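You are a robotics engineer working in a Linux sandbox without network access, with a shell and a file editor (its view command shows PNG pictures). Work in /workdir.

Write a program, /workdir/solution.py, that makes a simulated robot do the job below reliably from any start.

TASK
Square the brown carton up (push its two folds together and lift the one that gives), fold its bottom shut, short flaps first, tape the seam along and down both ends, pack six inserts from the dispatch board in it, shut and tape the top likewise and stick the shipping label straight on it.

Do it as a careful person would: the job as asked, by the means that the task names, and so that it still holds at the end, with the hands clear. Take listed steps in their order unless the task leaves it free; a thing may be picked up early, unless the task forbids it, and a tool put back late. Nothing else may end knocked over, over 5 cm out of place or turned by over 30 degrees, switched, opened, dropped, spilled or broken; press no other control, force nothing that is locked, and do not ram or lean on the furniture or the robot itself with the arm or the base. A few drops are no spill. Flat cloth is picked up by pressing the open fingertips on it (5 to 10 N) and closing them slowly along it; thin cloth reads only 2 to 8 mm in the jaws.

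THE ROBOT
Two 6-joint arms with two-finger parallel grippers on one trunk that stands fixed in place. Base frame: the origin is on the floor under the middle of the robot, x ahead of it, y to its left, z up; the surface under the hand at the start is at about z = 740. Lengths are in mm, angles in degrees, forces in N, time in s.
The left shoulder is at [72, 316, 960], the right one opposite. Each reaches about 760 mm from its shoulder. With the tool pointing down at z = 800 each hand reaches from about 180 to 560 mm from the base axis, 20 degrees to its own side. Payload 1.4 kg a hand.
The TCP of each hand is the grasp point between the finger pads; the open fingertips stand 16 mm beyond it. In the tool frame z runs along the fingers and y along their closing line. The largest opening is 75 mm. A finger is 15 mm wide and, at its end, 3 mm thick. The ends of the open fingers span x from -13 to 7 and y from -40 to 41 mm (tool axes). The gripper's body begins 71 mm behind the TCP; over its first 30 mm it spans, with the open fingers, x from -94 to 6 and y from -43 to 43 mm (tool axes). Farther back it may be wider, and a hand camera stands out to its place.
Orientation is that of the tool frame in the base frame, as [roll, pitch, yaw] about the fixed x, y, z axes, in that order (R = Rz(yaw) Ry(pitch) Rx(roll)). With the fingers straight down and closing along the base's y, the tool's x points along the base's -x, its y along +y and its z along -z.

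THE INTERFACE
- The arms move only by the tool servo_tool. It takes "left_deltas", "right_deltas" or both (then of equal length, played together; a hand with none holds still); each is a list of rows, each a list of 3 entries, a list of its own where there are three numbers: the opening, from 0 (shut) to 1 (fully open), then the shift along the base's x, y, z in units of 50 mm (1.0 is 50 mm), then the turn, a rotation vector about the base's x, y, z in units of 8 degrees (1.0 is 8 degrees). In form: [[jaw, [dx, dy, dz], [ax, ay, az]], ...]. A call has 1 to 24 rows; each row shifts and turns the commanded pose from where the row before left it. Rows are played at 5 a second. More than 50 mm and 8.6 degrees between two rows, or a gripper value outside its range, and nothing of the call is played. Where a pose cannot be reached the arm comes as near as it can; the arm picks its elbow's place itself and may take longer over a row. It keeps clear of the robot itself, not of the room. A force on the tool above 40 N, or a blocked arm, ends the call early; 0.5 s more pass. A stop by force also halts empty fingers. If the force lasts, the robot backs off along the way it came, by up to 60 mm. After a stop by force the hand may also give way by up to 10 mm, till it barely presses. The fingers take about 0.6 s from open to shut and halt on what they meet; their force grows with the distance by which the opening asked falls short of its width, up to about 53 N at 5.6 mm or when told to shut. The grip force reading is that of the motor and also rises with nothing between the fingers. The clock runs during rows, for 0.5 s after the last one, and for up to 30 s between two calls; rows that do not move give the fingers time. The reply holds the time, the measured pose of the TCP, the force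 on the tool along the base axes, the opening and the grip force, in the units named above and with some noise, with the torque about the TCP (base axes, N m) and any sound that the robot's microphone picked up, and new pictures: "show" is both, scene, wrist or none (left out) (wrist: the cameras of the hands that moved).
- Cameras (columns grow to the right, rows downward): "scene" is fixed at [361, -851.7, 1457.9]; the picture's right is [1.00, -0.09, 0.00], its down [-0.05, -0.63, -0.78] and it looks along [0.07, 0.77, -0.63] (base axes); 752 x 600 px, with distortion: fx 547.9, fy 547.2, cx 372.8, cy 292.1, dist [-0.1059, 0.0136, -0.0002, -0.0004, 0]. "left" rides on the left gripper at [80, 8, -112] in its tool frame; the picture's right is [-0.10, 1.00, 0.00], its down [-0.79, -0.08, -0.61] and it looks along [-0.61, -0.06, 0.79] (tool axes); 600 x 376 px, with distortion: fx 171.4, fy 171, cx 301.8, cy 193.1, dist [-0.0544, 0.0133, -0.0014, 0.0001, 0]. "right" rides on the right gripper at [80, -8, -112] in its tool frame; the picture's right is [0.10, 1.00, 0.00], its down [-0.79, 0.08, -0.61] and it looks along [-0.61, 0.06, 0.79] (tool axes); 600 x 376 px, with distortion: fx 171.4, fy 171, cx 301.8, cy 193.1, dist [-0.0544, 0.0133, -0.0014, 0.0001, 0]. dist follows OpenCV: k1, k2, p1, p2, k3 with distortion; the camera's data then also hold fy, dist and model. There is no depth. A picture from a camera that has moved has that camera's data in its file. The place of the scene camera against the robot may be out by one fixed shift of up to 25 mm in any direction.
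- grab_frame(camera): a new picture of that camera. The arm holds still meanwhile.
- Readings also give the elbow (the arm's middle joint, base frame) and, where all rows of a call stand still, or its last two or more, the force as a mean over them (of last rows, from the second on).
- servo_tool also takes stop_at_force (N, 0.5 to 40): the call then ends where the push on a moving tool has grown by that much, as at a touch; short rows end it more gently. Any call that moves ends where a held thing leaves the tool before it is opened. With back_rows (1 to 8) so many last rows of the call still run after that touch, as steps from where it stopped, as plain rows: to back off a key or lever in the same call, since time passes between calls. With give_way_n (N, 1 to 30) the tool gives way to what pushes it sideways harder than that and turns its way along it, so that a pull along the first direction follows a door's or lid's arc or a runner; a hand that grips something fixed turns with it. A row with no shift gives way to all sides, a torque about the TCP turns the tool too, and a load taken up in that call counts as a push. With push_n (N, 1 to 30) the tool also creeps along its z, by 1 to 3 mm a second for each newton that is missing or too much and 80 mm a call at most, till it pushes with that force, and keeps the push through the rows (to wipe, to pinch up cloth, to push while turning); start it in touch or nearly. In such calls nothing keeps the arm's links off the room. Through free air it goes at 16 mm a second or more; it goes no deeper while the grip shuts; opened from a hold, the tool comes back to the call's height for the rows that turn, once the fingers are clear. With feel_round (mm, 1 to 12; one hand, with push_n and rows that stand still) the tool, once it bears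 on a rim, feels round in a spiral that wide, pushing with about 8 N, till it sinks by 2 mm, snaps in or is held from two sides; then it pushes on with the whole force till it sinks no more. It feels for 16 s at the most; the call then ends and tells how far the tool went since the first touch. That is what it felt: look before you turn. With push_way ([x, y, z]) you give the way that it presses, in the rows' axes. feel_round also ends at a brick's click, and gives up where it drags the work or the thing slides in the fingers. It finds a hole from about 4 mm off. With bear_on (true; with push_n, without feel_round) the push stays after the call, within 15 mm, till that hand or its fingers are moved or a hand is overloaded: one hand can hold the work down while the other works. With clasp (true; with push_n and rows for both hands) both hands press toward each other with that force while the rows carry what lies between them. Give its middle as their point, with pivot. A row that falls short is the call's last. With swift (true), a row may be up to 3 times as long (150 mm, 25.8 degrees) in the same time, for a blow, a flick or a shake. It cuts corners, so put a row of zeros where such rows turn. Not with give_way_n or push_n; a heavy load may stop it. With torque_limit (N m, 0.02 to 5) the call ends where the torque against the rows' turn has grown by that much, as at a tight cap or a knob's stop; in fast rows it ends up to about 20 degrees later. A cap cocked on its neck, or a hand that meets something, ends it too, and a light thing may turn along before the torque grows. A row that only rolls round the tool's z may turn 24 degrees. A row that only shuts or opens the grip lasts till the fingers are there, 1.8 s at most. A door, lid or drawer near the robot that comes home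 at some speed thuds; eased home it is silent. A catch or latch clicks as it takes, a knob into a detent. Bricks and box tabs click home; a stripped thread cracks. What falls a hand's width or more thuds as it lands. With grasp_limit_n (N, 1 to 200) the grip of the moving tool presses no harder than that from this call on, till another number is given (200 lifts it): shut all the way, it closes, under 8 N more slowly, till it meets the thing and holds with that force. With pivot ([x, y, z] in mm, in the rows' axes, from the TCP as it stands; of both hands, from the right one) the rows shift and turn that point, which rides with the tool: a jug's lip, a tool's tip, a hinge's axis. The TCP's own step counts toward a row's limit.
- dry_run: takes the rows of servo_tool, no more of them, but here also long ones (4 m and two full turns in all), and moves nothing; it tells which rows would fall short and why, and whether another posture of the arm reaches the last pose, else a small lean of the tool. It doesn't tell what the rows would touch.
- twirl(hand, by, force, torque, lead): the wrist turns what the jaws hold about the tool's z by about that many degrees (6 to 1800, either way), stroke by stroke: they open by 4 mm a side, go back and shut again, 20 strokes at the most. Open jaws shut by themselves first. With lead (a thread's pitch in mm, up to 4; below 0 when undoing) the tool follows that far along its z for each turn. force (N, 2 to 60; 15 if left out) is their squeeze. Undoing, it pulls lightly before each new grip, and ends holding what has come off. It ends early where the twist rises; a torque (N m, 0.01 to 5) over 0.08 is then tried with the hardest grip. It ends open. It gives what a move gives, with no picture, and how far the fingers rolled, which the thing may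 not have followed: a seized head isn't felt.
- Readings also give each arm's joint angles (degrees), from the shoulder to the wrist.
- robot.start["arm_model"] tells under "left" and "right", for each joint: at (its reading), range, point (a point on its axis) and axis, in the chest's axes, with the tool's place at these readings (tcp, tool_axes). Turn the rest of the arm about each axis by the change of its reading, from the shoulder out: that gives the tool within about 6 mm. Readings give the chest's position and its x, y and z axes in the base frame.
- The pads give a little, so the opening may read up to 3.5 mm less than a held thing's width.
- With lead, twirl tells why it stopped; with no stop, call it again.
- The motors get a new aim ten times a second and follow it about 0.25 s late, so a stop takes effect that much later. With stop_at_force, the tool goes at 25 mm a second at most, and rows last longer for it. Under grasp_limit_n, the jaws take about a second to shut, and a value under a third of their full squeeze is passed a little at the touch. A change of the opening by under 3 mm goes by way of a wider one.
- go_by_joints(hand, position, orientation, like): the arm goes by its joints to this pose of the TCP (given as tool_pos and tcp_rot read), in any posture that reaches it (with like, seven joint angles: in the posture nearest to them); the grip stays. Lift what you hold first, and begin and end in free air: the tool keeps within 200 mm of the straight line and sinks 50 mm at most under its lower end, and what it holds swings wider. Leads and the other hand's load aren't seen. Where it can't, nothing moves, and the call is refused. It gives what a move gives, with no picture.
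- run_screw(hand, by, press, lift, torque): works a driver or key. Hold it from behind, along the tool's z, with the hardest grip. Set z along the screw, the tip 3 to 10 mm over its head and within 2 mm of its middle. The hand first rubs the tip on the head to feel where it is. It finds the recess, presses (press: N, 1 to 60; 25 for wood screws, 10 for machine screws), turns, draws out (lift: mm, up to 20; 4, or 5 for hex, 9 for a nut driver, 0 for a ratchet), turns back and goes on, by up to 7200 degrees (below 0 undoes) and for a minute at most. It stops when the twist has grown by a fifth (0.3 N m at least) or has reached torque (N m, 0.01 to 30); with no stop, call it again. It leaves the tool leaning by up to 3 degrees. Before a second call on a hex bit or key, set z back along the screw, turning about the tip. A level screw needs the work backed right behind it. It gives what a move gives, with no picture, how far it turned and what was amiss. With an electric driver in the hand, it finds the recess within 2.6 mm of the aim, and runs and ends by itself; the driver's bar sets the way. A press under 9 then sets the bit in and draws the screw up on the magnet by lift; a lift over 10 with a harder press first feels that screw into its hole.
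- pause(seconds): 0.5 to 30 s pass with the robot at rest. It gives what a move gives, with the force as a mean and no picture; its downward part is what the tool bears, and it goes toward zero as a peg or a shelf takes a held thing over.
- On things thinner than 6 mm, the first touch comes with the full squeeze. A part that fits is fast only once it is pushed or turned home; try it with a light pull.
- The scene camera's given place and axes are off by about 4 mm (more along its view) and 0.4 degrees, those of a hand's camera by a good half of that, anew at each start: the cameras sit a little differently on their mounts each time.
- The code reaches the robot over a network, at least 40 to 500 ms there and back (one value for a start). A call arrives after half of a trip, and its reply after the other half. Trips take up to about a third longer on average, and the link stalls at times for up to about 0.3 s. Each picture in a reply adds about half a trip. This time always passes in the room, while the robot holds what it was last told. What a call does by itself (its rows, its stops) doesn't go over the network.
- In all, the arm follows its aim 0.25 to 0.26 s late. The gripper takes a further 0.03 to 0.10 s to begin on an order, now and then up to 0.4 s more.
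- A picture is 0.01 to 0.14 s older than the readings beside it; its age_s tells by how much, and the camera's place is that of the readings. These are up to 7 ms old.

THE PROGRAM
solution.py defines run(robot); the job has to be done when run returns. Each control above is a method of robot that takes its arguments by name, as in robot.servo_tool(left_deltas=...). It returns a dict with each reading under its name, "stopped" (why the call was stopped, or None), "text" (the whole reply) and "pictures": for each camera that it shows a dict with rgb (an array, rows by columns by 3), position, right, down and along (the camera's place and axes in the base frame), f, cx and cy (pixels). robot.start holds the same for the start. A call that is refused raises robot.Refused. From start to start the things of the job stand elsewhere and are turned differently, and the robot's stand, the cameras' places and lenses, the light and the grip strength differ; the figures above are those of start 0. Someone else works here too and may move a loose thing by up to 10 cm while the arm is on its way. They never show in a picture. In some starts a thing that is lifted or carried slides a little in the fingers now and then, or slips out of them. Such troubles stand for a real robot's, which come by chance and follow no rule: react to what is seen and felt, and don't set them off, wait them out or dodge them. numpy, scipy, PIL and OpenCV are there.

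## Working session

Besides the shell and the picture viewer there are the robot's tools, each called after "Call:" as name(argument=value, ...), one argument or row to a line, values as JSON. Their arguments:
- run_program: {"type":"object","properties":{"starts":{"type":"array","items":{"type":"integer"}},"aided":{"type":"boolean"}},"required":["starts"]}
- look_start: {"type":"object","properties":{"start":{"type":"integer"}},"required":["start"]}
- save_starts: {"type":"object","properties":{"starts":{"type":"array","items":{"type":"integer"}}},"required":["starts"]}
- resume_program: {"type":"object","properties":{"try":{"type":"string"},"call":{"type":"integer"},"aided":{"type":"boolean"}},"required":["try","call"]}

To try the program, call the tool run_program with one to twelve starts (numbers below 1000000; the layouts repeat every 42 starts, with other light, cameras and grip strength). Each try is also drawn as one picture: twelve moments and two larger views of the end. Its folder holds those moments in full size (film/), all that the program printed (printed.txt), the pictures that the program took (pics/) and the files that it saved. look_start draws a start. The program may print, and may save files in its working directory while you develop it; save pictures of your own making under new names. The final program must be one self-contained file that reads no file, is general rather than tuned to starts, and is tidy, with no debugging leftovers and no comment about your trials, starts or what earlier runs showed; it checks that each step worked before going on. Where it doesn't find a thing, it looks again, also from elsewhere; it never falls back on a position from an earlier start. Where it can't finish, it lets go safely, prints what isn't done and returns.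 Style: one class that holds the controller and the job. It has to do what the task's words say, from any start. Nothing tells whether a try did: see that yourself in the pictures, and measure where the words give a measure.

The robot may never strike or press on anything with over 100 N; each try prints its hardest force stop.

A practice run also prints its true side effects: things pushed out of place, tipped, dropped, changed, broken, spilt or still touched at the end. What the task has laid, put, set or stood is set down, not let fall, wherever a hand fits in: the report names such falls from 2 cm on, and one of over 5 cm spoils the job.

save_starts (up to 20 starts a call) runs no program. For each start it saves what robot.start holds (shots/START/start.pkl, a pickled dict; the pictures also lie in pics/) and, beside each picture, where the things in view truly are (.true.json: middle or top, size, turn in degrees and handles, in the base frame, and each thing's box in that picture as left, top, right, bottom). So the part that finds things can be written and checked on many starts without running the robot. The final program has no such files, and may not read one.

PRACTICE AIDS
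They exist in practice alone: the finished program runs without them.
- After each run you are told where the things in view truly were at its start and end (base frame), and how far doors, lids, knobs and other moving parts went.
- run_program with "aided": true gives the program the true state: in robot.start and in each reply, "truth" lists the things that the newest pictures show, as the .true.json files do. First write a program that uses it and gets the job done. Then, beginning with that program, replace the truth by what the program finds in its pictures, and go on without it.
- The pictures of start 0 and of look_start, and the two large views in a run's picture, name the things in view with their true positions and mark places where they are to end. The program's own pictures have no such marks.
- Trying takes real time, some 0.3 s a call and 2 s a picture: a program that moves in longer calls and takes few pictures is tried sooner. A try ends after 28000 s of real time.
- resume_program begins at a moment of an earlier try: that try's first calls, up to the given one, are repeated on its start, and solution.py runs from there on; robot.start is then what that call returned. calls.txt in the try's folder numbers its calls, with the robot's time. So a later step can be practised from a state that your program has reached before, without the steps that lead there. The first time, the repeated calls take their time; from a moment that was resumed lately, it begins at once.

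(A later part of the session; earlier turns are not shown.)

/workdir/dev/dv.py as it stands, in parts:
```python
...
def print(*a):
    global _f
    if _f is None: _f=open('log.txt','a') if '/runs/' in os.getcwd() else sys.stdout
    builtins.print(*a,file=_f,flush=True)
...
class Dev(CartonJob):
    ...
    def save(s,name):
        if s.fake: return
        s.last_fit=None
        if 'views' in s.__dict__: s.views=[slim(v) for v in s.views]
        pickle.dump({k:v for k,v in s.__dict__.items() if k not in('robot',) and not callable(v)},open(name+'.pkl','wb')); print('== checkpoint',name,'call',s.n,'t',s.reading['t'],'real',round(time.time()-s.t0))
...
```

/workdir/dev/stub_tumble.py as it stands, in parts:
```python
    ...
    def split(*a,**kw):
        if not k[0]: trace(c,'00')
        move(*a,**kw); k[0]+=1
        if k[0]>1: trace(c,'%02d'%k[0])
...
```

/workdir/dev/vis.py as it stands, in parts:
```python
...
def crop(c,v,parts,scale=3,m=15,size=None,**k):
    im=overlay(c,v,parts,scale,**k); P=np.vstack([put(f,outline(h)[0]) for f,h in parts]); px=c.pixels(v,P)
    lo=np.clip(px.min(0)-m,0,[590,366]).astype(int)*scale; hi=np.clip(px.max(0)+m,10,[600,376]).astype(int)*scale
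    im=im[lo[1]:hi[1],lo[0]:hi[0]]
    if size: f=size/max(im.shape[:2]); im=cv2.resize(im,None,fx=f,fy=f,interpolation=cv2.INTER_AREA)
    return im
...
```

Call:
run_program(
  starts=[252,278,281,282,284,286,287,289,292,293],
  aided=false,
)

```text
start 252: the program ran to its end; ended at 1662 s after 809 calls; force stops 0; side effects: none; picture: runs/075_start252/film.png
truly, at the start (base frame, mm): brown carton middle [429.0, 29.0, 742.0], turned -92.0 degrees; insert middle [388.0, 241.0, 765.0], turned 134.0 degrees; brown carton inside top [384.0, 30.0, 828.0], turned -92.0 degrees; insert middle [330.0, 299.0, 765.0], turned 136.0 degrees; insert middle [474.0, 443.0, 765.0], turned 133.0 degrees; insert middle [460.0, 313.0, 765.0], turned 135.0 degrees; insert middle [402.0, 371.0, 765.0], turned 137.0 degrees; insert middle [532.0, 386.0, 765.0], turned 136.0 degrees; shipping label middle [485.0, -489.0, 823.0], turned -86.0 degrees; brown carton front bottom flap middle [335.0, 32.0, 742.0], turned to 0.0 degrees (shut 90.0, open 0.0); brown carton left bottom flap middle [340.0, 67.0, 749.0], turned to 0.0 degrees (shut 90.0, open 0.0); brown carton back bottom flap middle [330.0, -138.0, 752.0], turned to 0.0 degrees (shut 90.0, open 0.0); brown carton left wall middle [430.0, 64.0, 749.0], turned to 2.0 degrees (shut 90.0, open 0.0); brown carton right bottom flap middle [333.0, -173.0, 745.0], turned to -0.0 degrees (shut 90.0, open 0.0); brown carton back wall middle [424.0, -141.0, 752.0], turned to 178.0 degrees (shut 90.0, open 0.0); brown carton right wall middle [423.0, -176.0, 745.0], turned to 2.0 degrees (shut 90.0, open 0.0)
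truly, at the end (base frame, mm): brown carton middle [511.0, 39.0, 792.0], turned -48.0 degrees; shipping label middle [415.0, -31.0, 845.0], turned 43.0 degrees; taping board middle [438.0, -424.0, 744.0], turned -85.0 degrees; blue tape gun middle [433.0, -349.0, 777.0], turned 7.0 degrees; label feeder middle [515.0, -488.0, 785.0], turned -85.0 degrees; dispatch board middle [434.0, 345.0, 744.0], turned 135.0 degrees; brown carton back wall middle [388.0, -83.0, 792.0], turned to 92.2 degrees (shut 90.0, open 0.0)
truly, parts that move: brown carton front bottom flap turns from 90 (shut) to 0 (open) degrees: 0 at the start, -3.7 to 90.3 on the way, 90 at the end; brown carton left bottom flap turns from 90 (shut) to 0 (open) degrees: 0 at the start, 0 to 162.4 on the way, 89.7 at the end; brown carton back bottom flap turns from 90 (shut) to 0 (open) degrees: 0 at the start, -0.1 to 90.3 on the way, 90 at the end; brown carton left wall turns from 90 (shut) to 0 (open) degrees: 2 at the start, 2 to 135 on the way, 87.8 at the end; brown carton right bottom flap turns from 90 (shut) to 0 (open) degrees: -0 at the start, -0 to 157 on the way, 89.7 at the end; brown carton back wall turns from 90 (shut) to 0 (open) degrees: 178 at the start, 45 to 178 on the way, 92.2 at the end; brown carton right wall turns from 90 (shut) to 0 (open) degrees: 2 at the start, 2 to 135 on the way, 87.8 at the end; brown carton left top flap turns from 90 (shut) to 0 (open) degrees: 0 at the start, 0 to 131.4 on the way, 89.8 at the end
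Done: find the things on the bench
Done: square the carton up
Done: stand it up
Done: fold its bottom shut
Done: tape the bottom
Done: turn it over
Done: pack the inserts
Done: fold its top shut
Done: tape the top
Done: put the tape gun back
Done: take the label
Done: stick it on
Done: confirm the label

start 278: the program ran to its end; ended at 1574 s after 807 calls; force stops 1, the hardest at 40 N; side effects: none; picture: runs/075_start278/film.png
truly, at the start (base frame, mm): brown carton middle [462.0, 35.0, 742.0], turned -84.0 degrees; insert middle [548.0, 292.0, 765.0], turned 64.0 degrees; brown carton inside top [418.0, 30.0, 828.0], turned -84.0 degrees; insert middle [494.0, 411.0, 765.0], turned 65.0 degrees; insert middle [457.0, 337.0, 765.0], turned 63.0 degrees; insert middle [366.0, 383.0, 765.0], turned 62.0 degrees; insert middle [403.0, 456.0, 765.0], turned 64.0 degrees; insert middle [585.0, 365.0, 765.0], turned 61.0 degrees; shipping label middle [590.0, -488.0, 823.0], turned -80.0 degrees; brown carton front bottom flap middle [369.0, 25.0, 742.0], turned to 0.0 degrees (shut 90.0, open 0.0); brown carton left bottom flap middle [369.0, 60.0, 749.0], turned to 0.0 degrees (shut 90.0, open 0.0); brown carton back bottom flap middle [387.0, -144.0, 752.0], turned to 0.0 degrees (shut 90.0, open 0.0); brown carton left wall middle [458.0, 70.0, 749.0], turned to 2.0 degrees (shut 90.0, open 0.0); dispatch board middle [479.0, 372.0, 744.0], turned 63.0 degrees; brown carton back wall middle [481.0, -134.0, 752.0], turned to 178.0 degrees (shut 90.0, open 0.0); brown carton left top flap middle [548.0, 80.0, 749.0], turned to 0.0 degrees (shut 90.0, open 0.0)
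truly, at the end (base frame, mm): brown carton middle [525.0, 32.0, 792.0], turned -51.0 degrees; shipping label middle [420.0, -37.0, 846.0], turned 40.0 degrees; dispatch board middle [479.0, 372.0, 744.0], turned 63.0 degrees; taping board middle [538.0, -430.0, 744.0], turned -79.0 degrees; blue tape gun middle [525.0, -360.0, 777.0], turned 12.0 degrees; label feeder middle [620.0, -485.0, 785.0], turned -79.0 degrees
truly, parts that move: brown carton front bottom flap turns from 90 (shut) to 0 (open) degrees: 0 at the start, -3.7 to 90.3 on the way, 90 at the end; brown carton left bottom flap turns from 90 (shut) to 0 (open) degrees: 0 at the start, 0 to 158 on the way, 89.7 at the end; brown carton back bottom flap turns from 90 (shut) to 0 (open) degrees: 0 at the start, -1.5 to 90.3 on the way, 90 at the end; brown carton left wall turns from 90 (shut) to 0 (open) degrees: 2 at the start, 2 to 135 on the way, 88.2 at the end; brown carton back wall turns from 90 (shut) to 0 (open) degrees: 178 at the start, 45 to 178 on the way, 91.8 at the end; brown carton left top flap turns from 90 (shut) to 0 (open) degrees: 0 at the start, -2.1 to 131.4 on the way, 89.8 at the end; brown carton front top flap turns from 90 (shut) to 0 (open) degrees: 0 at the start, -1.6 to 90.3 on the way, 90.1 at the end; brown carton back top flap turns from 90 (shut) to 0 (open) degrees: 0 at the start, -11.6 to 90.3 on the way, 89.7 at the end
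Done: find the things on the bench
Done: square the carton up
Done: stand it up
Done: fold its bottom shut
Done: tape the bottom
Done: turn it over
Done: pack the inserts
Done: fold its top shut
Done: tape the top
Done: put the tape gun back
Done: take the label
Done: stick it on
Done: confirm the label

start 281: the program ran to its end; ended at 1970 s after 1039 calls; force stops 0; side effects: none; picture: runs/075_start281/film.png
truly, at the start (base frame, mm): brown carton middle [408.0, 87.0, 742.0], turned -97.0 degrees; insert middle [354.0, 503.0, 765.0], turned 16.0 degrees; brown carton inside top [363.0, 93.0, 828.0], turned -97.0 degrees; insert middle [492.0, 331.0, 765.0], turned 15.0 degrees; insert middle [462.0, 429.0, 765.0], turned 19.0 degrees; insert middle [384.0, 405.0, 765.0], turned 17.0 degrees; insert middle [433.0, 526.0, 765.0], turned 18.0 degrees; insert middle [413.0, 307.0, 765.0], turned 18.0 degrees; shipping label middle [514.0, -431.0, 823.0], turned -86.0 degrees; brown carton back bottom flap middle [293.0, -70.0, 752.0], turned to 0.0 degrees (shut 90.0, open 0.0); brown carton front bottom flap middle [315.0, 99.0, 742.0], turned to 0.0 degrees (shut 90.0, open 0.0); brown carton left bottom flap middle [323.0, 133.0, 749.0], turned to 0.0 degrees (shut 90.0, open 0.0); brown carton back wall middle [387.0, -81.0, 752.0], turned to 178.0 degrees (shut 90.0, open 0.0); dispatch board middle [424.0, 413.0, 744.0], turned 17.0 degrees; brown carton left wall middle [412.0, 122.0, 749.0], turned to 2.0 degrees (shut 90.0, open 0.0); brown carton back top flap middle [480.0, -93.0, 752.0], turned to 0.0 degrees (shut 90.0, open 0.0)
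truly, at the end (base frame, mm): brown carton middle [527.0, 28.0, 792.0], turned -51.0 degrees; shipping label middle [429.0, -48.0, 846.0], turned 39.0 degrees; dispatch board middle [424.0, 413.0, 744.0], turned 17.0 degrees; label feeder middle [541.0, -430.0, 785.0], turned -86.0 degrees; taping board middle [466.0, -365.0, 744.0], turned -86.0 degrees; blue tape gun middle [455.0, -297.0, 777.0], turned 6.0 degrees; brown carton back wall middle [396.0, -87.0, 792.0], turned to 92.2 degrees (shut 90.0, open 0.0)
truly, parts that move: brown carton back bottom flap turns from 90 (shut) to 0 (open) degrees: 0 at the start, 0 to 90.3 on the way, 90 at the end; brown carton front bottom flap turns from 90 (shut) to 0 (open) degrees: 0 at the start, -2.9 to 90.3 on the way, 90 at the end; brown carton left bottom flap turns from 90 (shut) to 0 (open) degrees: 0 at the start, 0 to 161.5 on the way, 89.7 at the end; brown carton back wall turns from 90 (shut) to 0 (open) degrees: 178 at the start, 45 to 178 on the way, 92.2 at the end; brown carton left wall turns from 90 (shut) to 0 (open) degrees: 2 at the start, 2 to 135 on the way, 87.8 at the end; brown carton back top flap turns from 90 (shut) to 0 (open) degrees: 0 at the start, -11.5 to 90.3 on the way, 89.2 at the end; brown carton left top flap turns from 90 (shut) to 0 (open) degrees: 0 at the start, 0 to 131.4 on the way, 89.8 at the end; brown carton front top flap turns from 90 (shut) to 0 (open) degrees: 0 at the start, -1.3 to 90.3 on the way, 90.1 at the end
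Done: find the things on the bench
Done: square the carton up
Done: stand it up
Done: fold its bottom shut
Done: tape the bottom
Done: turn it over
Done: pack the inserts
Trying to fold its top shut: the left hand cannot reach its work.
Trying to fold its top shut: the left hand cannot reach its work.
Trying to fold its top shut: the left hand cannot reach its work.
Trying to fold its top shut: the left hand cannot reach its work.
Done: fold its top shut
Trying to tape the top: the right hand cannot reach its work.
Trying to tape the top: the right hand cannot reach its work.
Done: tape the top
Trying to put the tape gun back: the arm was stopped: stopped in row 10 (right hand): the held thing left the tool; the commanded pose is now the measured one.
Done: put the tape gun back
Done: take the label
Done: stick it on
Done: confirm the label

start 282: the program ran to its end; ended at 1558 s after 843 calls; force stops 0; side effects: none; picture: runs/075_start282/film.png
truly, at the start (base frame, mm): brown carton middle [493.0, 76.0, 742.0], turned -101.0 degrees; insert middle [419.0, 293.0, 765.0], turned 82.0 degrees; brown carton inside top [449.0, 85.0, 828.0], turned -101.0 degrees; insert middle [631.0, 349.0, 765.0], turned 81.0 degrees; insert middle [520.0, 280.0, 765.0], turned 83.0 degrees; insert middle [429.0, 374.0, 765.0], turned 84.0 degrees; insert middle [530.0, 361.0, 765.0], turned 85.0 degrees; insert middle [621.0, 267.0, 765.0], turned 84.0 degrees; shipping label middle [538.0, -439.0, 823.0], turned -88.0 degrees; brown carton back bottom flap middle [368.0, -72.0, 752.0], turned to 0.0 degrees (shut 90.0, open 0.0); brown carton right bottom flap middle [365.0, -107.0, 745.0], turned to -0.0 degrees (shut 90.0, open 0.0); brown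 carton front bottom flap middle [401.0, 95.0, 742.0], turned to 0.0 degrees (shut 90.0, open 0.0); brown carton left bottom flap middle [411.0, 128.0, 749.0], turned to 0.0 degrees (shut 90.0, open 0.0); brown carton back wall middle [460.0, -90.0, 752.0], turned to 178.0 degrees (shut 90.0, open 0.0); brown carton left wall middle [500.0, 111.0, 749.0], turned to 2.0 degrees (shut 90.0, open 0.0); brown carton back top flap middle [552.0, -109.0, 752.0], turned to 0.0 degrees (shut 90.0, open 0.0)
truly, at the end (base frame, mm): brown carton middle [521.0, 23.0, 792.0], turned -50.0 degrees; shipping label middle [412.0, -53.0, 845.0], turned 40.0 degrees; taping board middle [492.0, -373.0, 744.0], turned -87.0 degrees; label feeder middle [567.0, -440.0, 785.0], turned -87.0 degrees; blue tape gun middle [479.0, -305.0, 777.0], turned 4.0 degrees; dispatch board middle [529.0, 320.0, 744.0], turned 83.0 degrees; brown carton back wall middle [392.0, -94.0, 792.0], turned to 92.3 degrees (shut 90.0, open 0.0)
truly, parts that move: brown carton back bottom flap turns from 90 (shut) to 0 (open) degrees: 0 at the start, 0 to 90.3 on the way, 90 at the end; brown carton right bottom flap turns from 90 (shut) to 0 (open) degrees: -0 at the start, -0 to 163.6 on the way, 89.7 at the end; brown carton front bottom flap turns from 90 (shut) to 0 (open) degrees: 0 at the start, -3.6 to 90.3 on the way, 90 at the end; brown carton left bottom flap turns from 90 (shut) to 0 (open) degrees: 0 at the start, 0 to 158.1 on the way, 89.7 at the end; brown carton back wall turns from 90 (shut) to 0 (open) degrees: 178 at the start, 45 to 178 on the way, 92.3 at the end; brown carton left wall turns from 90 (shut) to 0 (open) degrees: 2 at the start, 2 to 135 on the way, 87.7 at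 the end; brown carton back top flap turns from 90 (shut) to 0 (open) degrees: 0 at the start, -11.8 to 90.3 on the way, 89.8 at the end; brown carton front top flap turns from 90 (shut) to 0 (open) degrees: 0 at the start, -1.8 to 90.3 on the way, 90.1 at the end
Done: find the things on the bench
Done: square the carton up
Done: stand it up
Done: fold its bottom shut
Done: tape the bottom
Done: turn it over
Done: pack the inserts
Done: fold its top shut
Done: tape the top
Done: put the tape gun back
Done: take the label
Done: stick it on
Done: confirm the label

start 284: the program ran to its end; ended at 1606 s after 779 calls; force stops 0; side effects: none; picture: runs/075_start284/film.png
truly, at the start (base frame, mm): insert middle [435.0, 332.0, 765.0], turned 82.0 degrees; brown carton inside top [423.0, 16.0, 828.0], turned -97.0 degrees; insert middle [636.0, 299.0, 765.0], turned 79.0 degrees; insert middle [422.0, 251.0, 765.0], turned 80.0 degrees; insert middle [522.0, 234.0, 765.0], turned 81.0 degrees; insert middle [535.0, 315.0, 765.0], turned 83.0 degrees; insert middle [623.0, 218.0, 765.0], turned 82.0 degrees; shipping label middle [567.0, -534.0, 823.0], turned -85.0 degrees; brown carton back bottom flap middle [353.0, -146.0, 752.0], turned to 0.0 degrees (shut 90.0, open 0.0); brown carton front bottom flap middle [374.0, 22.0, 742.0], turned to 0.0 degrees (shut 90.0, open 0.0); brown carton right bottom flap middle [353.0, -182.0, 745.0], turned to -0.0 degrees (shut 90.0, open 0.0); brown carton left bottom flap middle [382.0, 57.0, 749.0], turned to 0.0 degrees (shut 90.0, open 0.0); brown carton back wall middle [446.0, -158.0, 752.0], turned to 178.0 degrees (shut 90.0, open 0.0); brown carton right wall middle [442.0, -193.0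, 745.0], turned to 2.0 degrees (shut 90.0, open 0.0); brown carton left wall middle [472.0, 46.0, 749.0], turned to 2.0 degrees (shut 90.0, open 0.0); dispatch board middle [533.0, 274.0, 744.0], turned 81.0 degrees
truly, at the end (base frame, mm): brown carton middle [522.0, 15.0, 792.0], turned -52.0 degrees; shipping label middle [418.0, -54.0, 846.0], turned 38.0 degrees; blue tape gun middle [508.0, -400.0, 777.0], turned 7.0 degrees; taping board middle [520.0, -471.0, 744.0], turned -84.0 degrees; label feeder middle [597.0, -533.0, 785.0], turned -84.0 degrees; dispatch board middle [533.0, 274.0, 744.0], turned 81.0 degrees; brown carton back wall middle [389.0, -97.0, 792.0], turned to 92.3 degrees (shut 90.0, open 0.0)
truly, parts that move: brown carton back bottom flap turns from 90 (shut) to 0 (open) degrees: 0 at the start, -0.7 to 90.3 on the way, 90 at the end; brown carton front bottom flap turns from 90 (shut) to 0 (open) degrees: 0 at the start, -3.5 to 90.3 on the way, 90 at the end; brown carton right bottom flap turns from 90 (shut) to 0 (open) degrees: -0 at the start, -0 to 158.4 on the way, 89.7 at the end; brown carton left bottom flap turns from 90 (shut) to 0 (open) degrees: 0 at the start, 0 to 161.5 on the way, 89.7 at the end; brown carton back wall turns from 90 (shut) to 0 (open) degrees: 178 at the start, 45 to 178 on the way, 92.3 at the end; brown carton right wall turns from 90 (shut) to 0 (open) degrees: 2 at the start, 2 to 135 on the way, 87.7 at the end; brown carton left wall turns from 90 (shut) to 0 (open) degrees: 2 at the start, 2 to 135 on the way, 87.7 at the end; brown carton back top flap turns from 90 (shut) to 0 (open) degrees: 0 at the start, -12.1 to 90.3 on the way, 89.9 at the end
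Done: find the things on the bench
Done: square the carton up
Done: stand it up
Done: fold its bottom shut
Done: tape the bottom
Done: turn it over
Done: pack the inserts
Done: fold its top shut
Done: tape the top
Done: put the tape gun back
Done: take the label
Done: stick it on
Done: confirm the label

start 286: the program ran to its end; ended at 1865 s after 881 calls; force stops 0; side effects: none; picture: runs/075_start286/film.png
truly, at the start (base frame, mm): insert middle [501.0, 290.0, 765.0], turned 27.0 degrees; brown carton inside top [440.0, 85.0, 828.0], turned -90.0 degrees; insert middle [530.0, 418.0, 765.0], turned 28.0 degrees; insert middle [456.0, 382.0, 765.0], turned 26.0 degrees; insert middle [412.0, 473.0, 765.0], turned 25.0 degrees; insert middle [486.0, 509.0, 765.0], turned 27.0 degrees; insert middle [575.0, 326.0, 765.0], turned 24.0 degrees; shipping label middle [548.0, -429.0, 823.0], turned -89.0 degrees; brown carton back bottom flap middle [391.0, -85.0, 752.0], turned to 0.0 degrees (shut 90.0, open 0.0); brown carton front bottom flap middle [391.0, 85.0, 742.0], turned to 0.0 degrees (shut 90.0, open 0.0); brown carton left bottom flap middle [395.0, 120.0, 749.0], turned to 0.0 degrees (shut 90.0, open 0.0); brown carton right bottom flap middle [395.0, -120.0, 745.0], turned to -0.0 degrees (shut 90.0, open 0.0); brown carton back wall middle [485.0, -85.0, 752.0], turned to 178.0 degrees (shut 90.0, open 0.0); brown carton left wall middle [485.0, 120.0, 749.0], turned to 2.0 degrees (shut 90.0, open 0.0); brown carton right wall middle [485.0, -120.0, 745.0], turned to 2.0 degrees (shut 90.0, open 0.0); brown carton back top flap middle [579.0, -85.0, 752.0], turned to 0.0 degrees (shut 90.0, open 0.0)
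truly, at the end (base frame, mm): brown carton middle [516.0, 26.0, 792.0], turned -46.0 degrees; shipping label middle [422.0, -51.0, 845.0], turned 45.0 degrees; dispatch board middle [495.0, 396.0, 744.0], turned 26.0 degrees; taping board middle [505.0, -361.0, 744.0], turned -89.0 degrees; label feeder middle [578.0, -430.0, 785.0], turned -89.0 degrees; blue tape gun middle [504.0, -293.0, 777.0], turned 1.0 degrees; brown carton back wall middle [395.0, -98.0, 792.0], turned to 92.2 degrees (shut 90.0, open 0.0)
truly, parts that move: brown carton back bottom flap turns from 90 (shut) to 0 (open) degrees: 0 at the start, 0 to 90.3 on the way, 90 at the end; brown carton front bottom flap turns from 90 (shut) to 0 (open) degrees: 0 at the start, -4.4 to 90.2 on the way, 90 at the end; brown carton left bottom flap turns from 90 (shut) to 0 (open) degrees: 0 at the start, 0 to 159.2 on the way, 89.7 at the end; brown carton right bottom flap turns from 90 (shut) to 0 (open) degrees: -0 at the start, -0 to 159.4 on the way, 89.7 at the end; brown carton back wall turns from 90 (shut) to 0 (open) degrees: 178 at the start, 45 to 178 on the way, 92.2 at the end; brown carton left wall turns from 90 (shut) to 0 (open) degrees: 2 at the start, 2 to 135 on the way, 87.8 at the end; brown carton right wall turns from 90 (shut) to 0 (open) degrees: 2 at the start, 2 to 135 on the way, 87.8 at the end; brown carton back top flap turns from 90 (shut) to 0 (open) degrees: 0 at the start, -12 to 90.3 on the way, 89.7 at the end
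Done: find the things on the bench
Done: square the carton up
Done: stand it up
Done: fold its bottom shut
Done: tape the bottom
Done: turn it over
Trying to pack the inserts: the arm was stopped: stopped in row 6 (left hand): the held thing left the tool; the commanded pose is now the measured one.
Done: pack the inserts
Done: fold its top shut
Done: tape the top
Done: put the tape gun back
Done: take the label
Done: stick it on
Done: confirm the label

start 287: the program ran to its end; ended at 1752 s after 942 calls; force stops 0; side effects: none; picture: runs/075_start287/film.png
truly, at the start (base frame, mm): brown carton middle [510.0, 69.0, 742.0], turned -89.0 degrees; insert middle [504.0, 480.0, 765.0], turned 1.0 degrees; brown carton inside top [466.0, 68.0, 828.0], turned -89.0 degrees; insert middle [592.0, 279.0, 765.0], turned 0.0 degrees; insert middle [585.0, 482.0, 765.0], turned 3.0 degrees; insert middle [589.0, 381.0, 765.0], turned 4.0 degrees; insert middle [510.0, 276.0, 765.0], turned 3.0 degrees; insert middle [507.0, 378.0, 765.0], turned 2.0 degrees; shipping label middle [566.0, -435.0, 823.0], turned -92.0 degrees; brown carton back bottom flap middle [420.0, -103.0, 752.0], turned to 0.0 degrees (shut 90.0, open 0.0); brown carton front bottom flap middle [416.0, 67.0, 742.0], turned to 0.0 degrees (shut 90.0, open 0.0); brown carton left bottom flap middle [420.0, 102.0, 749.0], turned to 0.0 degrees (shut 90.0, open 0.0); brown carton right bottom flap middle [425.0, -138.0, 745.0], turned to -0.0 degrees (shut 90.0, open 0.0); brown carton back wall middle [514.0, -101.0, 752.0], turned to 178.0 degrees (shut 90.0, open 0.0); brown carton left wall middle [510.0, 104.0, 749.0], turned to 2.0 degrees (shut 90.0, open 0.0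); brown carton back top flap middle [608.0, -99.0, 752.0], turned to 0.0 degrees (shut 90.0, open 0.0)
truly, at the end (base frame, mm): brown carton middle [525.0, 32.0, 792.0], turned -48.0 degrees; shipping label middle [433.0, -49.0, 845.0], turned 42.0 degrees; taping board middle [528.0, -366.0, 744.0], turned -92.0 degrees; label feeder middle [597.0, -438.0, 785.0], turned -92.0 degrees; blue tape gun middle [526.0, -295.0, 777.0], turned 0.0 degrees; dispatch board middle [548.0, 376.0, 744.0], turned 2.0 degrees; brown carton back wall middle [400.0, -89.0, 792.0], turned to 92.2 degrees (shut 90.0, open 0.0)
truly, parts that move: brown carton back bottom flap turns from 90 (shut) to 0 (open) degrees: 0 at the start, -1.8 to 90.3 on the way, 90 at the end; brown carton front bottom flap turns from 90 (shut) to 0 (open) degrees: 0 at the start, -3.2 to 90.3 on the way, 90 at the end; brown carton left bottom flap turns from 90 (shut) to 0 (open) degrees: 0 at the start, 0 to 159.2 on the way, 89.7 at the end; brown carton right bottom flap turns from 90 (shut) to 0 (open) degrees: -0 at the start, -0 to 164 on the way, 89.7 at the end; brown carton back wall turns from 90 (shut) to 0 (open) degrees: 178 at the start, 45 to 178 on the way, 92.2 at the end; brown carton left wall turns from 90 (shut) to 0 (open) degrees: 2 at the start, 2 to 135 on the way, 87.8 at the end; brown carton back top flap turns from 90 (shut) to 0 (open) degrees: 0 at the start, -11.5 to 90.3 on the way, 89.6 at the end; brown carton left top flap turns from 90 (shut) to 0 (open) degrees: 0 at the start, -1.6 to 131.4 on the way, 89.8 at the end
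Done: find the things on the bench
Done: square the carton up
Done: stand it up
Done: fold its bottom shut
Done: tape the bottom
Done: turn it over
Trying to pack the inserts: the arm was stopped: stopped in row 6 (left hand): the held thing left the tool; the commanded pose is now the measured one.
Done: pack the inserts
Done: fold its top shut
Done: tape the top
Done: put the tape gun back
Done: take the label
Done: stick it on
Done: confirm the label

start 289: the program ran to its end; ended at 1627 s after 905 calls; force stops 0; side effects: none; picture: runs/075_start289/film.png
truly, at the start (base frame, mm): brown carton middle [385.0, -15.0, 742.0], turned -90.0 degrees; insert middle [421.0, 191.0, 765.0], turned -26.0 degrees; brown carton inside top [340.0, -15.0, 828.0], turned -90.0 degrees; insert middle [428.0, 411.0, 765.0], turned -25.0 degrees; insert middle [346.0, 224.0, 765.0], turned -23.0 degrees; insert middle [387.0, 317.0, 765.0], turned -24.0 degrees; insert middle [503.0, 378.0, 765.0], turned -23.0 degrees; insert middle [462.0, 284.0, 765.0], turned -22.0 degrees; shipping label middle [440.0, -535.0, 823.0], turned -90.0 degrees; brown carton left bottom flap middle [295.0, 20.0, 749.0], turned to 0.0 degrees (shut 90.0, open 0.0); brown carton front bottom flap middle [291.0, -15.0, 742.0], turned to 0.0 degrees (shut 90.0, open 0.0); brown carton left wall middle [385.0, 20.0, 749.0], turned to 2.0 degrees (shut 90.0, open 0.0); brown carton back bottom flap middle [291.0, -185.0, 752.0], turned to 0.0 degrees (shut 90.0, open 0.0); dispatch board middle [423.0, 297.0, 744.0], turned -24.0 degrees; brown carton back wall middle [385.0, -185.0, 752.0], turned to 178.0 degrees (shut 90.0, open 0.0); brown carton right bottom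 flap middle [295.0, -220.0, 745.0], turned to -0.0 degrees (shut 90.0, open 0.0)
truly, at the end (base frame, mm): brown carton middle [527.0, 3.0, 792.0], turned -52.0 degrees; shipping label middle [418.0, -62.0, 846.0], turned 40.0 degrees; blue tape gun middle [394.0, -392.0, 777.0], turned 3.0 degrees; taping board middle [396.0, -465.0, 744.0], turned -90.0 degrees; label feeder middle [467.0, -535.0, 785.0], turned -90.0 degrees; dispatch board middle [423.0, 297.0, 744.0], turned -24.0 degrees; brown carton back wall middle [394.0, -109.0, 792.0], turned to 92.2 degrees (shut 90.0, open 0.0)
truly, parts that move: brown carton left bottom flap turns from 90 (shut) to 0 (open) degrees: 0 at the start, 0 to 161.4 on the way, 89.7 at the end; brown carton front bottom flap turns from 90 (shut) to 0 (open) degrees: 0 at the start, -3 to 90.3 on the way, 90 at the end; brown carton left wall turns from 90 (shut) to 0 (open) degrees: 2 at the start, 2 to 135 on the way, 87.8 at the end; brown carton back bottom flap turns from 90 (shut) to 0 (open) degrees: 0 at the start, 0 to 90.3 on the way, 90 at the end; brown carton back wall turns from 90 (shut) to 0 (open) degrees: 178 at the start, 45 to 178 on the way, 92.2 at the end; brown carton right bottom flap turns from 90 (shut) to 0 (open) degrees: -0 at the start, -0.1 to 161 on the way, 89.7 at the end; brown carton right wall turns from 90 (shut) to 0 (open) degrees: 2 at the start, 2 to 135 on the way, 87.8 at the end; brown carton left top flap turns from 90 (shut) to 0 (open) degrees: 0 at the start, 0 to 131.5 on the way, 89.8 at the end
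Done: find the things on the bench
Done: square the carton up
Done: stand it up
Done: fold its bottom shut
Done: tape the bottom
Done: turn it over
Done: pack the inserts
Done: fold its top shut
Done: tape the top
Done: put the tape gun back
Done: take the label
Done: stick it on
Done: confirm the label

start 292: the program ran to its end; ended at 1419 s after 763 calls; force stops 0; side effects: none; picture: runs/075_start292/film.png
truly, at the start (base frame, mm): brown carton middle [383.0, -90.0, 742.0], turned -91.0 degrees; insert middle [565.0, 147.0, 765.0], turned -103.0 degrees; brown carton inside top [338.0, -89.0, 828.0], turned -91.0 degrees; insert middle [466.0, 171.0, 765.0], turned -102.0 degrees; insert middle [585.0, 226.0, 765.0], turned -105.0 degrees; insert middle [387.0, 275.0, 765.0], turned -103.0 degrees; insert middle [486.0, 251.0, 765.0], turned -104.0 degrees; insert middle [367.0, 196.0, 765.0], turned -106.0 degrees; shipping label middle [515.0, -586.0, 823.0], turned -89.0 degrees; brown carton left bottom flap middle [293.0, -53.0, 749.0], turned to 0.0 degrees (shut 90.0, open 0.0); brown carton front bottom flap middle [289.0, -88.0, 742.0], turned to 0.0 degrees (shut 90.0, open 0.0); brown carton left wall middle [383.0, -55.0, 749.0], turned to 2.0 degrees (shut 90.0, open 0.0); brown carton back bottom flap middle [286.0, -258.0, 752.0], turned to 0.0 degrees (shut 90.0, open 0.0); brown carton left top flap middle [473.0, -56.0, 749.0], turned to 0.0 degrees (shut 90.0, open 0.0); brown carton front top flap middle [476.0, -91.0, 742.0], turned to 0.0 degrees (shut 90.0, open 0.0); brown carton back wall middle [380.0, -260.0, 752.0], turned to 178.0 degrees (shut 90.0, open 0.0)
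truly, at the end (base frame, mm): brown carton middle [494.0, 101.0, 792.0], turned -19.0 degrees; insert middle [536.0, -35.0, 764.0], turned -107.0 degrees; insert middle [460.0, -9.0, 762.0], turned -108.0 degrees; shipping label middle [515.0, -586.0, 823.0], turned -89.0 degrees; taping board middle [469.0, -517.0, 744.0], turned -89.0 degrees; label feeder middle [541.0, -586.0, 785.0], turned -89.0 degrees; blue tape gun middle [551.0, -243.0, 769.0], turned -140.0 degrees; dispatch board middle [472.0, 212.0, 744.0], turned -104.0 degrees
truly, parts that move: brown carton left bottom flap turns from 90 (shut) to 0 (open) degrees: 0 at the start, 0 to 158 on the way, 89.7 at the end; brown carton front bottom flap turns from 90 (shut) to 0 (open) degrees: 0 at the start, -5.1 to 90.3 on the way, 90 at the end; brown carton left wall turns from 90 (shut) to 0 (open) degrees: 2 at the start, 2 to 135 on the way, 87.7 at the end; brown carton back bottom flap turns from 90 (shut) to 0 (open) degrees: 0 at the start, -5 to 90.3 on the way, 90 at the end; brown carton left top flap turns from 90 (shut) to 0 (open) degrees: 0 at the start, -2.7 to 131.4 on the way, 88.9 at the end; brown carton front top flap turns from 90 (shut) to 0 (open) degrees: 0 at the start, -2.7 to 90.3 on the way, 53.2 at the end; brown carton back wall turns from 90 (shut) to 0 (open) degrees: 178 at the start, 45 to 178 on the way, 92.3 at the end; brown carton back top flap turns from 90 (shut) to 0 (open) degrees: 0 at the start, -12.3 to 90.3 on the way, 47.3 at the end
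Done: find the things on the bench
Done: square the carton up
Done: stand it up
Done: fold its bottom shut
Done: tape the bottom
Done: turn it over
Done: pack the inserts
Done: fold its top shut
Trying to tape the top: the arm was stopped: stopped in row 19 (right hand): the held thing left the tool; the commanded pose is now the measured one.
Trying to tape the top: the gun is not to be seen.
Trying to tape the top: the gun is not to be seen.
Trying to tape the top: there is no reach or room to take the tape gun.
Trying to tape the top: there is no reach or room to take the tape gun.
Not done: tape the top, put the tape gun back, take the label, stick it on, confirm the label
Trying to put the tape gun back: there is no reach or room to take the tape gun.
Trying to put the tape gun back: there is no reach or room to take the tape gun.
Trying to put the tape gun back: there is no reach or room to take the tape gun.
Trying to put the tape gun back: there is no reach or room to take the tape gun.
Trying to put the tape gun back: there is no reach or room to take the tape gun.

start 293: the program ran to its end; ended at 1845 s after 982 calls; force stops 0; side effects: none; picture: runs/075_start293/film.png
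truly, at the start (base frame, mm): brown carton middle [502.0, 26.0, 742.0], turned -85.0 degrees; insert middle [640.0, 289.0, 765.0], turned -139.0 degrees; brown carton inside top [458.0, 22.0, 828.0], turned -85.0 degrees; insert middle [505.0, 442.0, 765.0], turned -137.0 degrees; insert middle [578.0, 235.0, 765.0], turned -137.0 degrees; insert middle [572.0, 365.0, 765.0], turned -138.0 degrees; insert middle [511.0, 311.0, 765.0], turned -136.0 degrees; insert middle [443.0, 387.0, 765.0], turned -140.0 degrees; shipping label middle [602.0, -478.0, 823.0], turned -88.0 degrees; brown carton front bottom flap middle [409.0, 18.0, 742.0], turned to 0.0 degrees (shut 90.0, open 0.0); brown carton left bottom flap middle [409.0, 53.0, 749.0], turned to 0.0 degrees (shut 90.0, open 0.0); brown carton back bottom flap middle [424.0, -151.0, 752.0], turned to 0.0 degrees (shut 90.0, open 0.0); brown carton left wall middle [499.0, 61.0, 749.0], turned to 2.0 degrees (shut 90.0, open 0.0); brown carton back wall middle [518.0, -143.0, 752.0], turned to 178.0 degrees (shut 90.0, open 0.0); brown carton left top flap middle [589.0, 70.0, 749.0], turned to 0.0 degrees (shut 90.0, open 0.0); brown carton front top flap middle [596.0, 35.0, 742.0], turned to 0.0 degrees (shut 90.0, open 0.0)
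truly, at the end (base frame, mm): brown carton middle [523.0, 39.0, 792.0], turned -49.0 degrees; shipping label middle [416.0, -36.0, 845.0], turned 42.0 degrees; taping board middle [559.0, -411.0, 744.0], turned -88.0 degrees; blue tape gun middle [548.0, -346.0, 777.0], turned 3.0 degrees; dispatch board middle [539.0, 341.0, 744.0], turned -138.0 degrees; label feeder middle [632.0, -479.0, 785.0], turned -88.0 degrees; brown carton back wall middle [395.0, -79.0, 792.0], turned to 92.3 degrees (shut 90.0, open 0.0)
truly, parts that move: brown carton front bottom flap turns from 90 (shut) to 0 (open) degrees: 0 at the start, -4.5 to 90.3 on the way, 90 at the end; brown carton left bottom flap turns from 90 (shut) to 0 (open) degrees: 0 at the start, 0 to 158.8 on the way, 89.7 at the end; brown carton back bottom flap turns from 90 (shut) to 0 (open) degrees: 0 at the start, -3.7 to 90.3 on the way, 90 at the end; brown carton left wall turns from 90 (shut) to 0 (open) degrees: 2 at the start, 2 to 135 on the way, 87.7 at the end; brown carton back wall turns from 90 (shut) to 0 (open) degrees: 178 at the start, 45 to 178 on the way, 92.3 at the end; brown carton left top flap turns from 90 (shut) to 0 (open) degrees: 0 at the start, -2.7 to 131.4 on the way, 89.8 at the end; brown carton front top flap turns from 90 (shut) to 0 (open) degrees: 0 at the start, -1.4 to 90.3 on the way, 90.1 at the end; brown carton back top flap turns from 90 (shut) to 0 (open) degrees: 0 at the start, -11.3 to 90.3 on the way, 89.6 at the end
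Done: find the things on the bench
Done: square the carton up
Done: stand it up
Done: fold its bottom shut
Done: tape the bottom
Done: turn it over
Done: pack the inserts
Done: fold its top shut
Trying to tape the top: the arm was stopped: stopped in row 2 (right hand): the arm was blocked; the commanded pose is now the measured one.
Done: tape the top
Done: put the tape gun back
Done: take the label
Done: stick it on
Done: confirm the label
```

```bash
cd /workdir; python3 - <<'EOF'
import glob
from PIL import Image,ImageDraw
S=[252,278,281,282,284,286,287,289,292,293]
W=Image.new('RGB',(4*500,3*400))
for i,s in enumerate(S):
    im=Image.open(f'runs/075_start{s}/film.png').convert('RGB').crop((70,600,570,1000)); ImageDraw.Draw(im).text((4,4),str(s),fill=(0,255,0)); W.paste(im,(i%4*500,i//4*400))
W.save('/tmp/ends.png')
W=Image.new('RGB',(5*400,2*330))
for i,s in enumerate(S):
    fs=sorted(glob.glob(f'runs/075_start{s}/pics/*_left.png'),key=lambda f:int(f.split('/')[-1].split('_')[0]))
    im=Image.open(fs[-1]).convert('RGB').crop((130,20,470,300)).resize((400,330)); ImageDraw.Draw(im).text((4,4),str(s),fill=(0,255,0)); W.paste(im,(i%5*400,i//5*330))
W.save('/tmp/close.png')
EOF
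for s in 281 286 287 292 278; do echo == $s; grep -n -i "left the tool\|thud\|force" runs/075_start$s/calls.txt | cut -c1-220 | head -5; done; head -3 runs/075_start286/calls.txt | cut -c1-200; cmp solution.py dev/solution_075.py
```

```text
== 281
== 286
== 287
== 292
== 278
1 4.3 s servo_tool
2 7.4 s servo_tool
3 13.3 s servo_tool
```

View /tmp/ends.png

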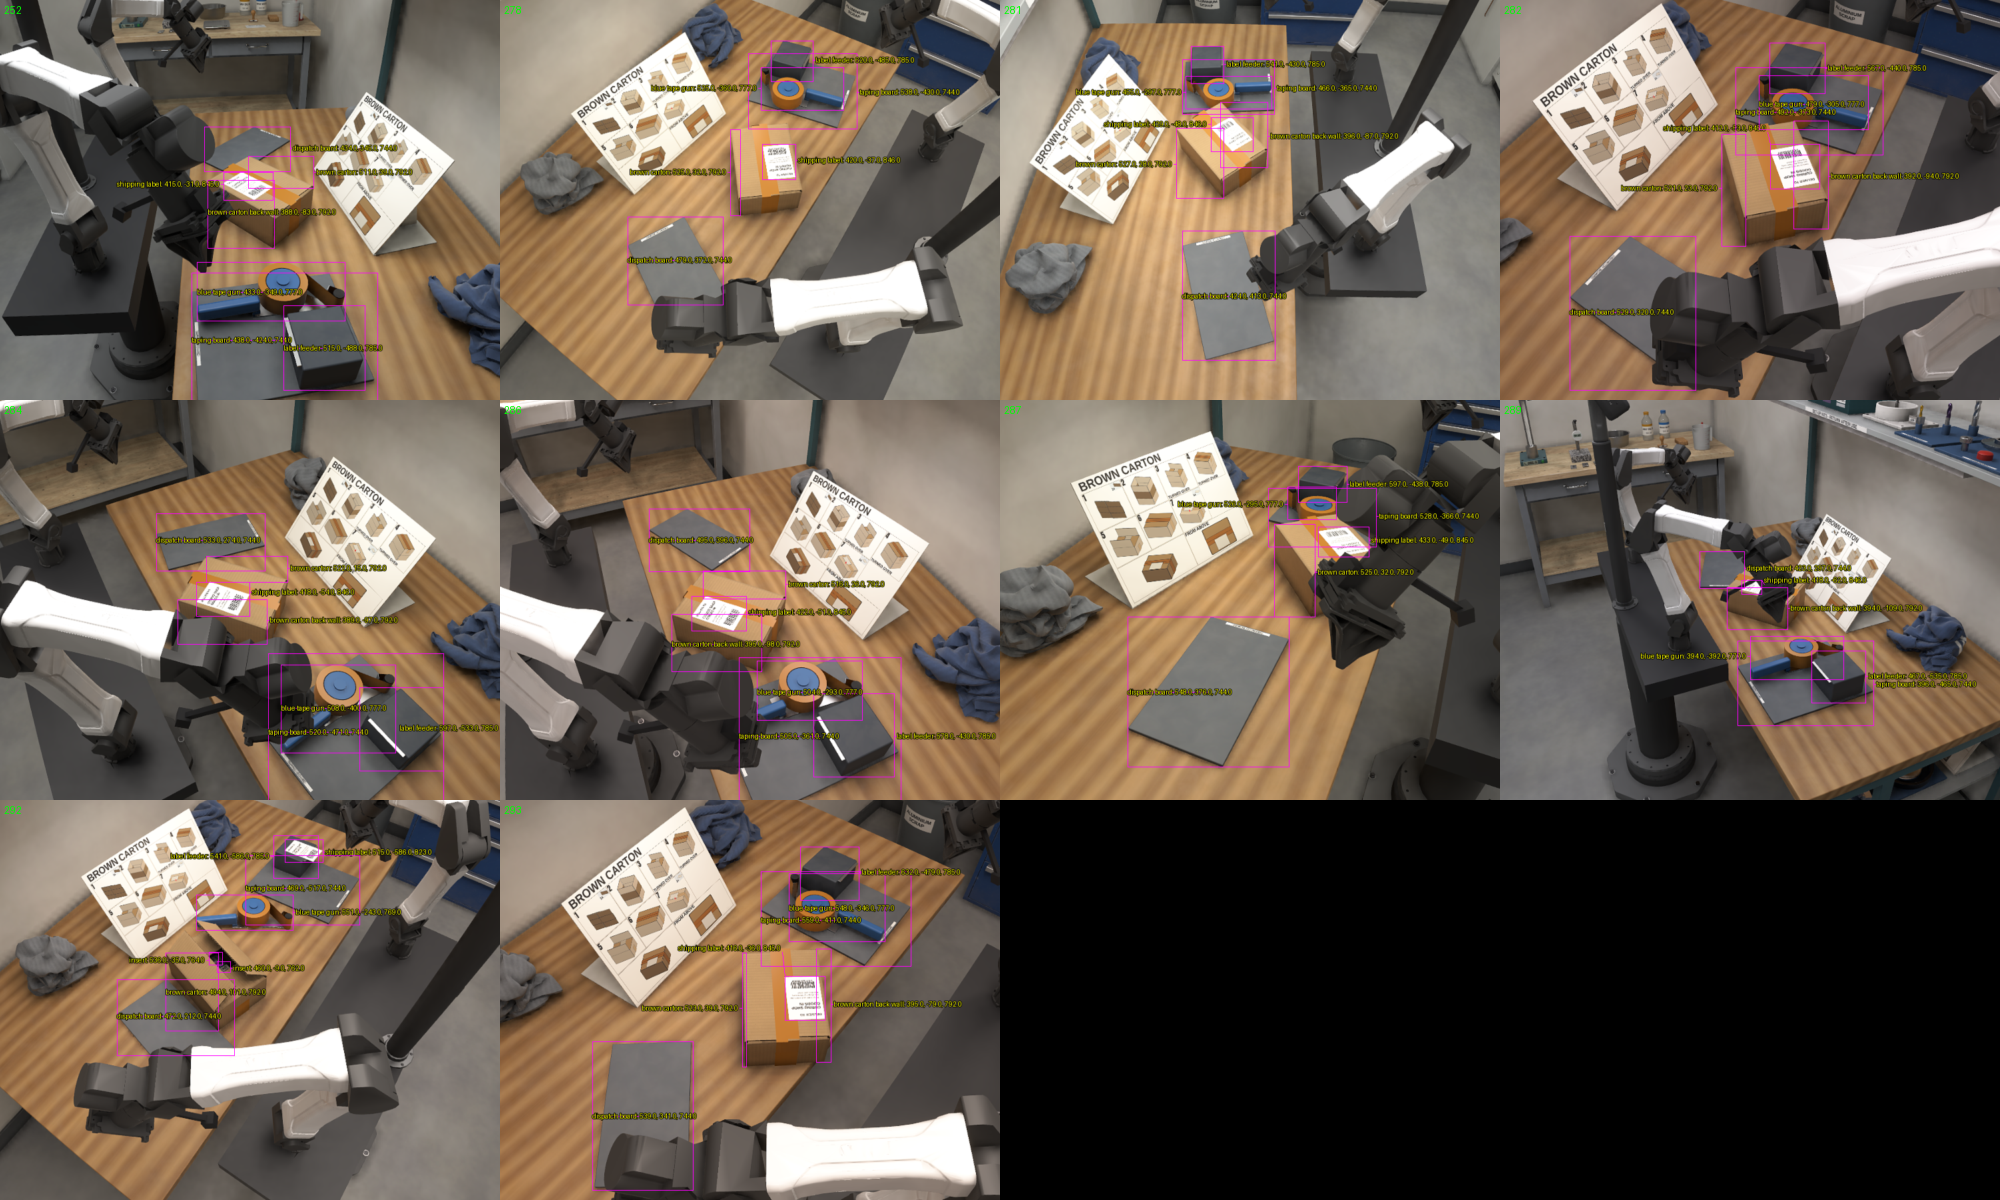

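View /tmp/close.png

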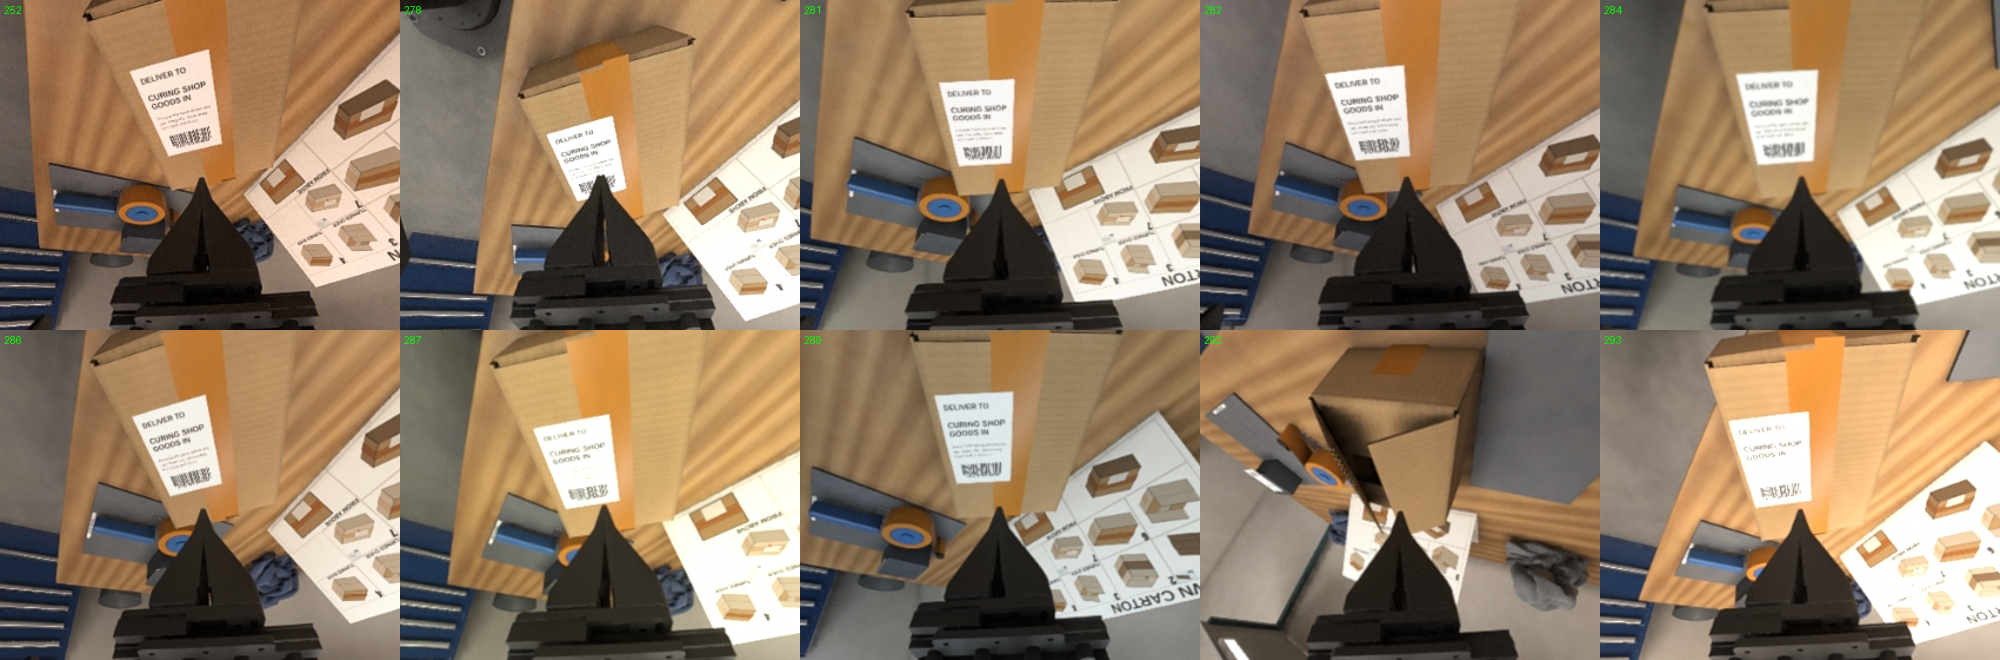

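```bash
cd /workdir; for s in 286 287; do ls runs/075_start$s/film | tr '\n' ' '; echo; done; python3 - <<'EOF'
import glob
from PIL import Image,ImageDraw
for s in (286,287):
    fs=sorted(glob.glob(f'runs/075_start{s}/pics/*.png'),key=lambda f:int(f.split('/')[-1].split('_')[0]))
    n=len(fs); sel=fs[int(n*0.50):int(n*0.84)]
    W=Image.new('RGB',(10*200,((len(sel)+9)//10)*160))
    for i,f in enumerate(sel):
        im=Image.open(f).convert('RGB').crop((140,20,460,276)).resize((200,160)); ImageDraw.Draw(im).text((2,2),f.split('/')[-1][:-4],fill=(0,255,0)); W.paste(im,(i%10*200,i//10*160))
    W.save(f'/tmp/p{s}.png'); print(W.size)
a,b=Image.open('/tmp/p286.png'),Image.open('/tmp/p287.png')
W=Image.new('RGB',(2000,a.height+b.height+20)); W.paste(a,(0,0)); W.paste(b,(0,a.height+20)); W.save('/tmp/m.png')
EOF
```

```text
00_0s.png 01_54s.png 02_109s.png 03_177s.png 04_275s.png 05_427s.png 06_661s.png 07_870s.png 08_1071s.png 09_1257s.png 10_1551s.png 11_1865s.png 
00_0s.png 01_55s.png 02_101s.png 03_191s.png 04_272s.png 05_422s.png 06_585s.png 07_844s.png 08_987s.png 09_1220s.png 10_1428s.png 11_1752s.png 
(2000, 800)
(2000, 800)
```

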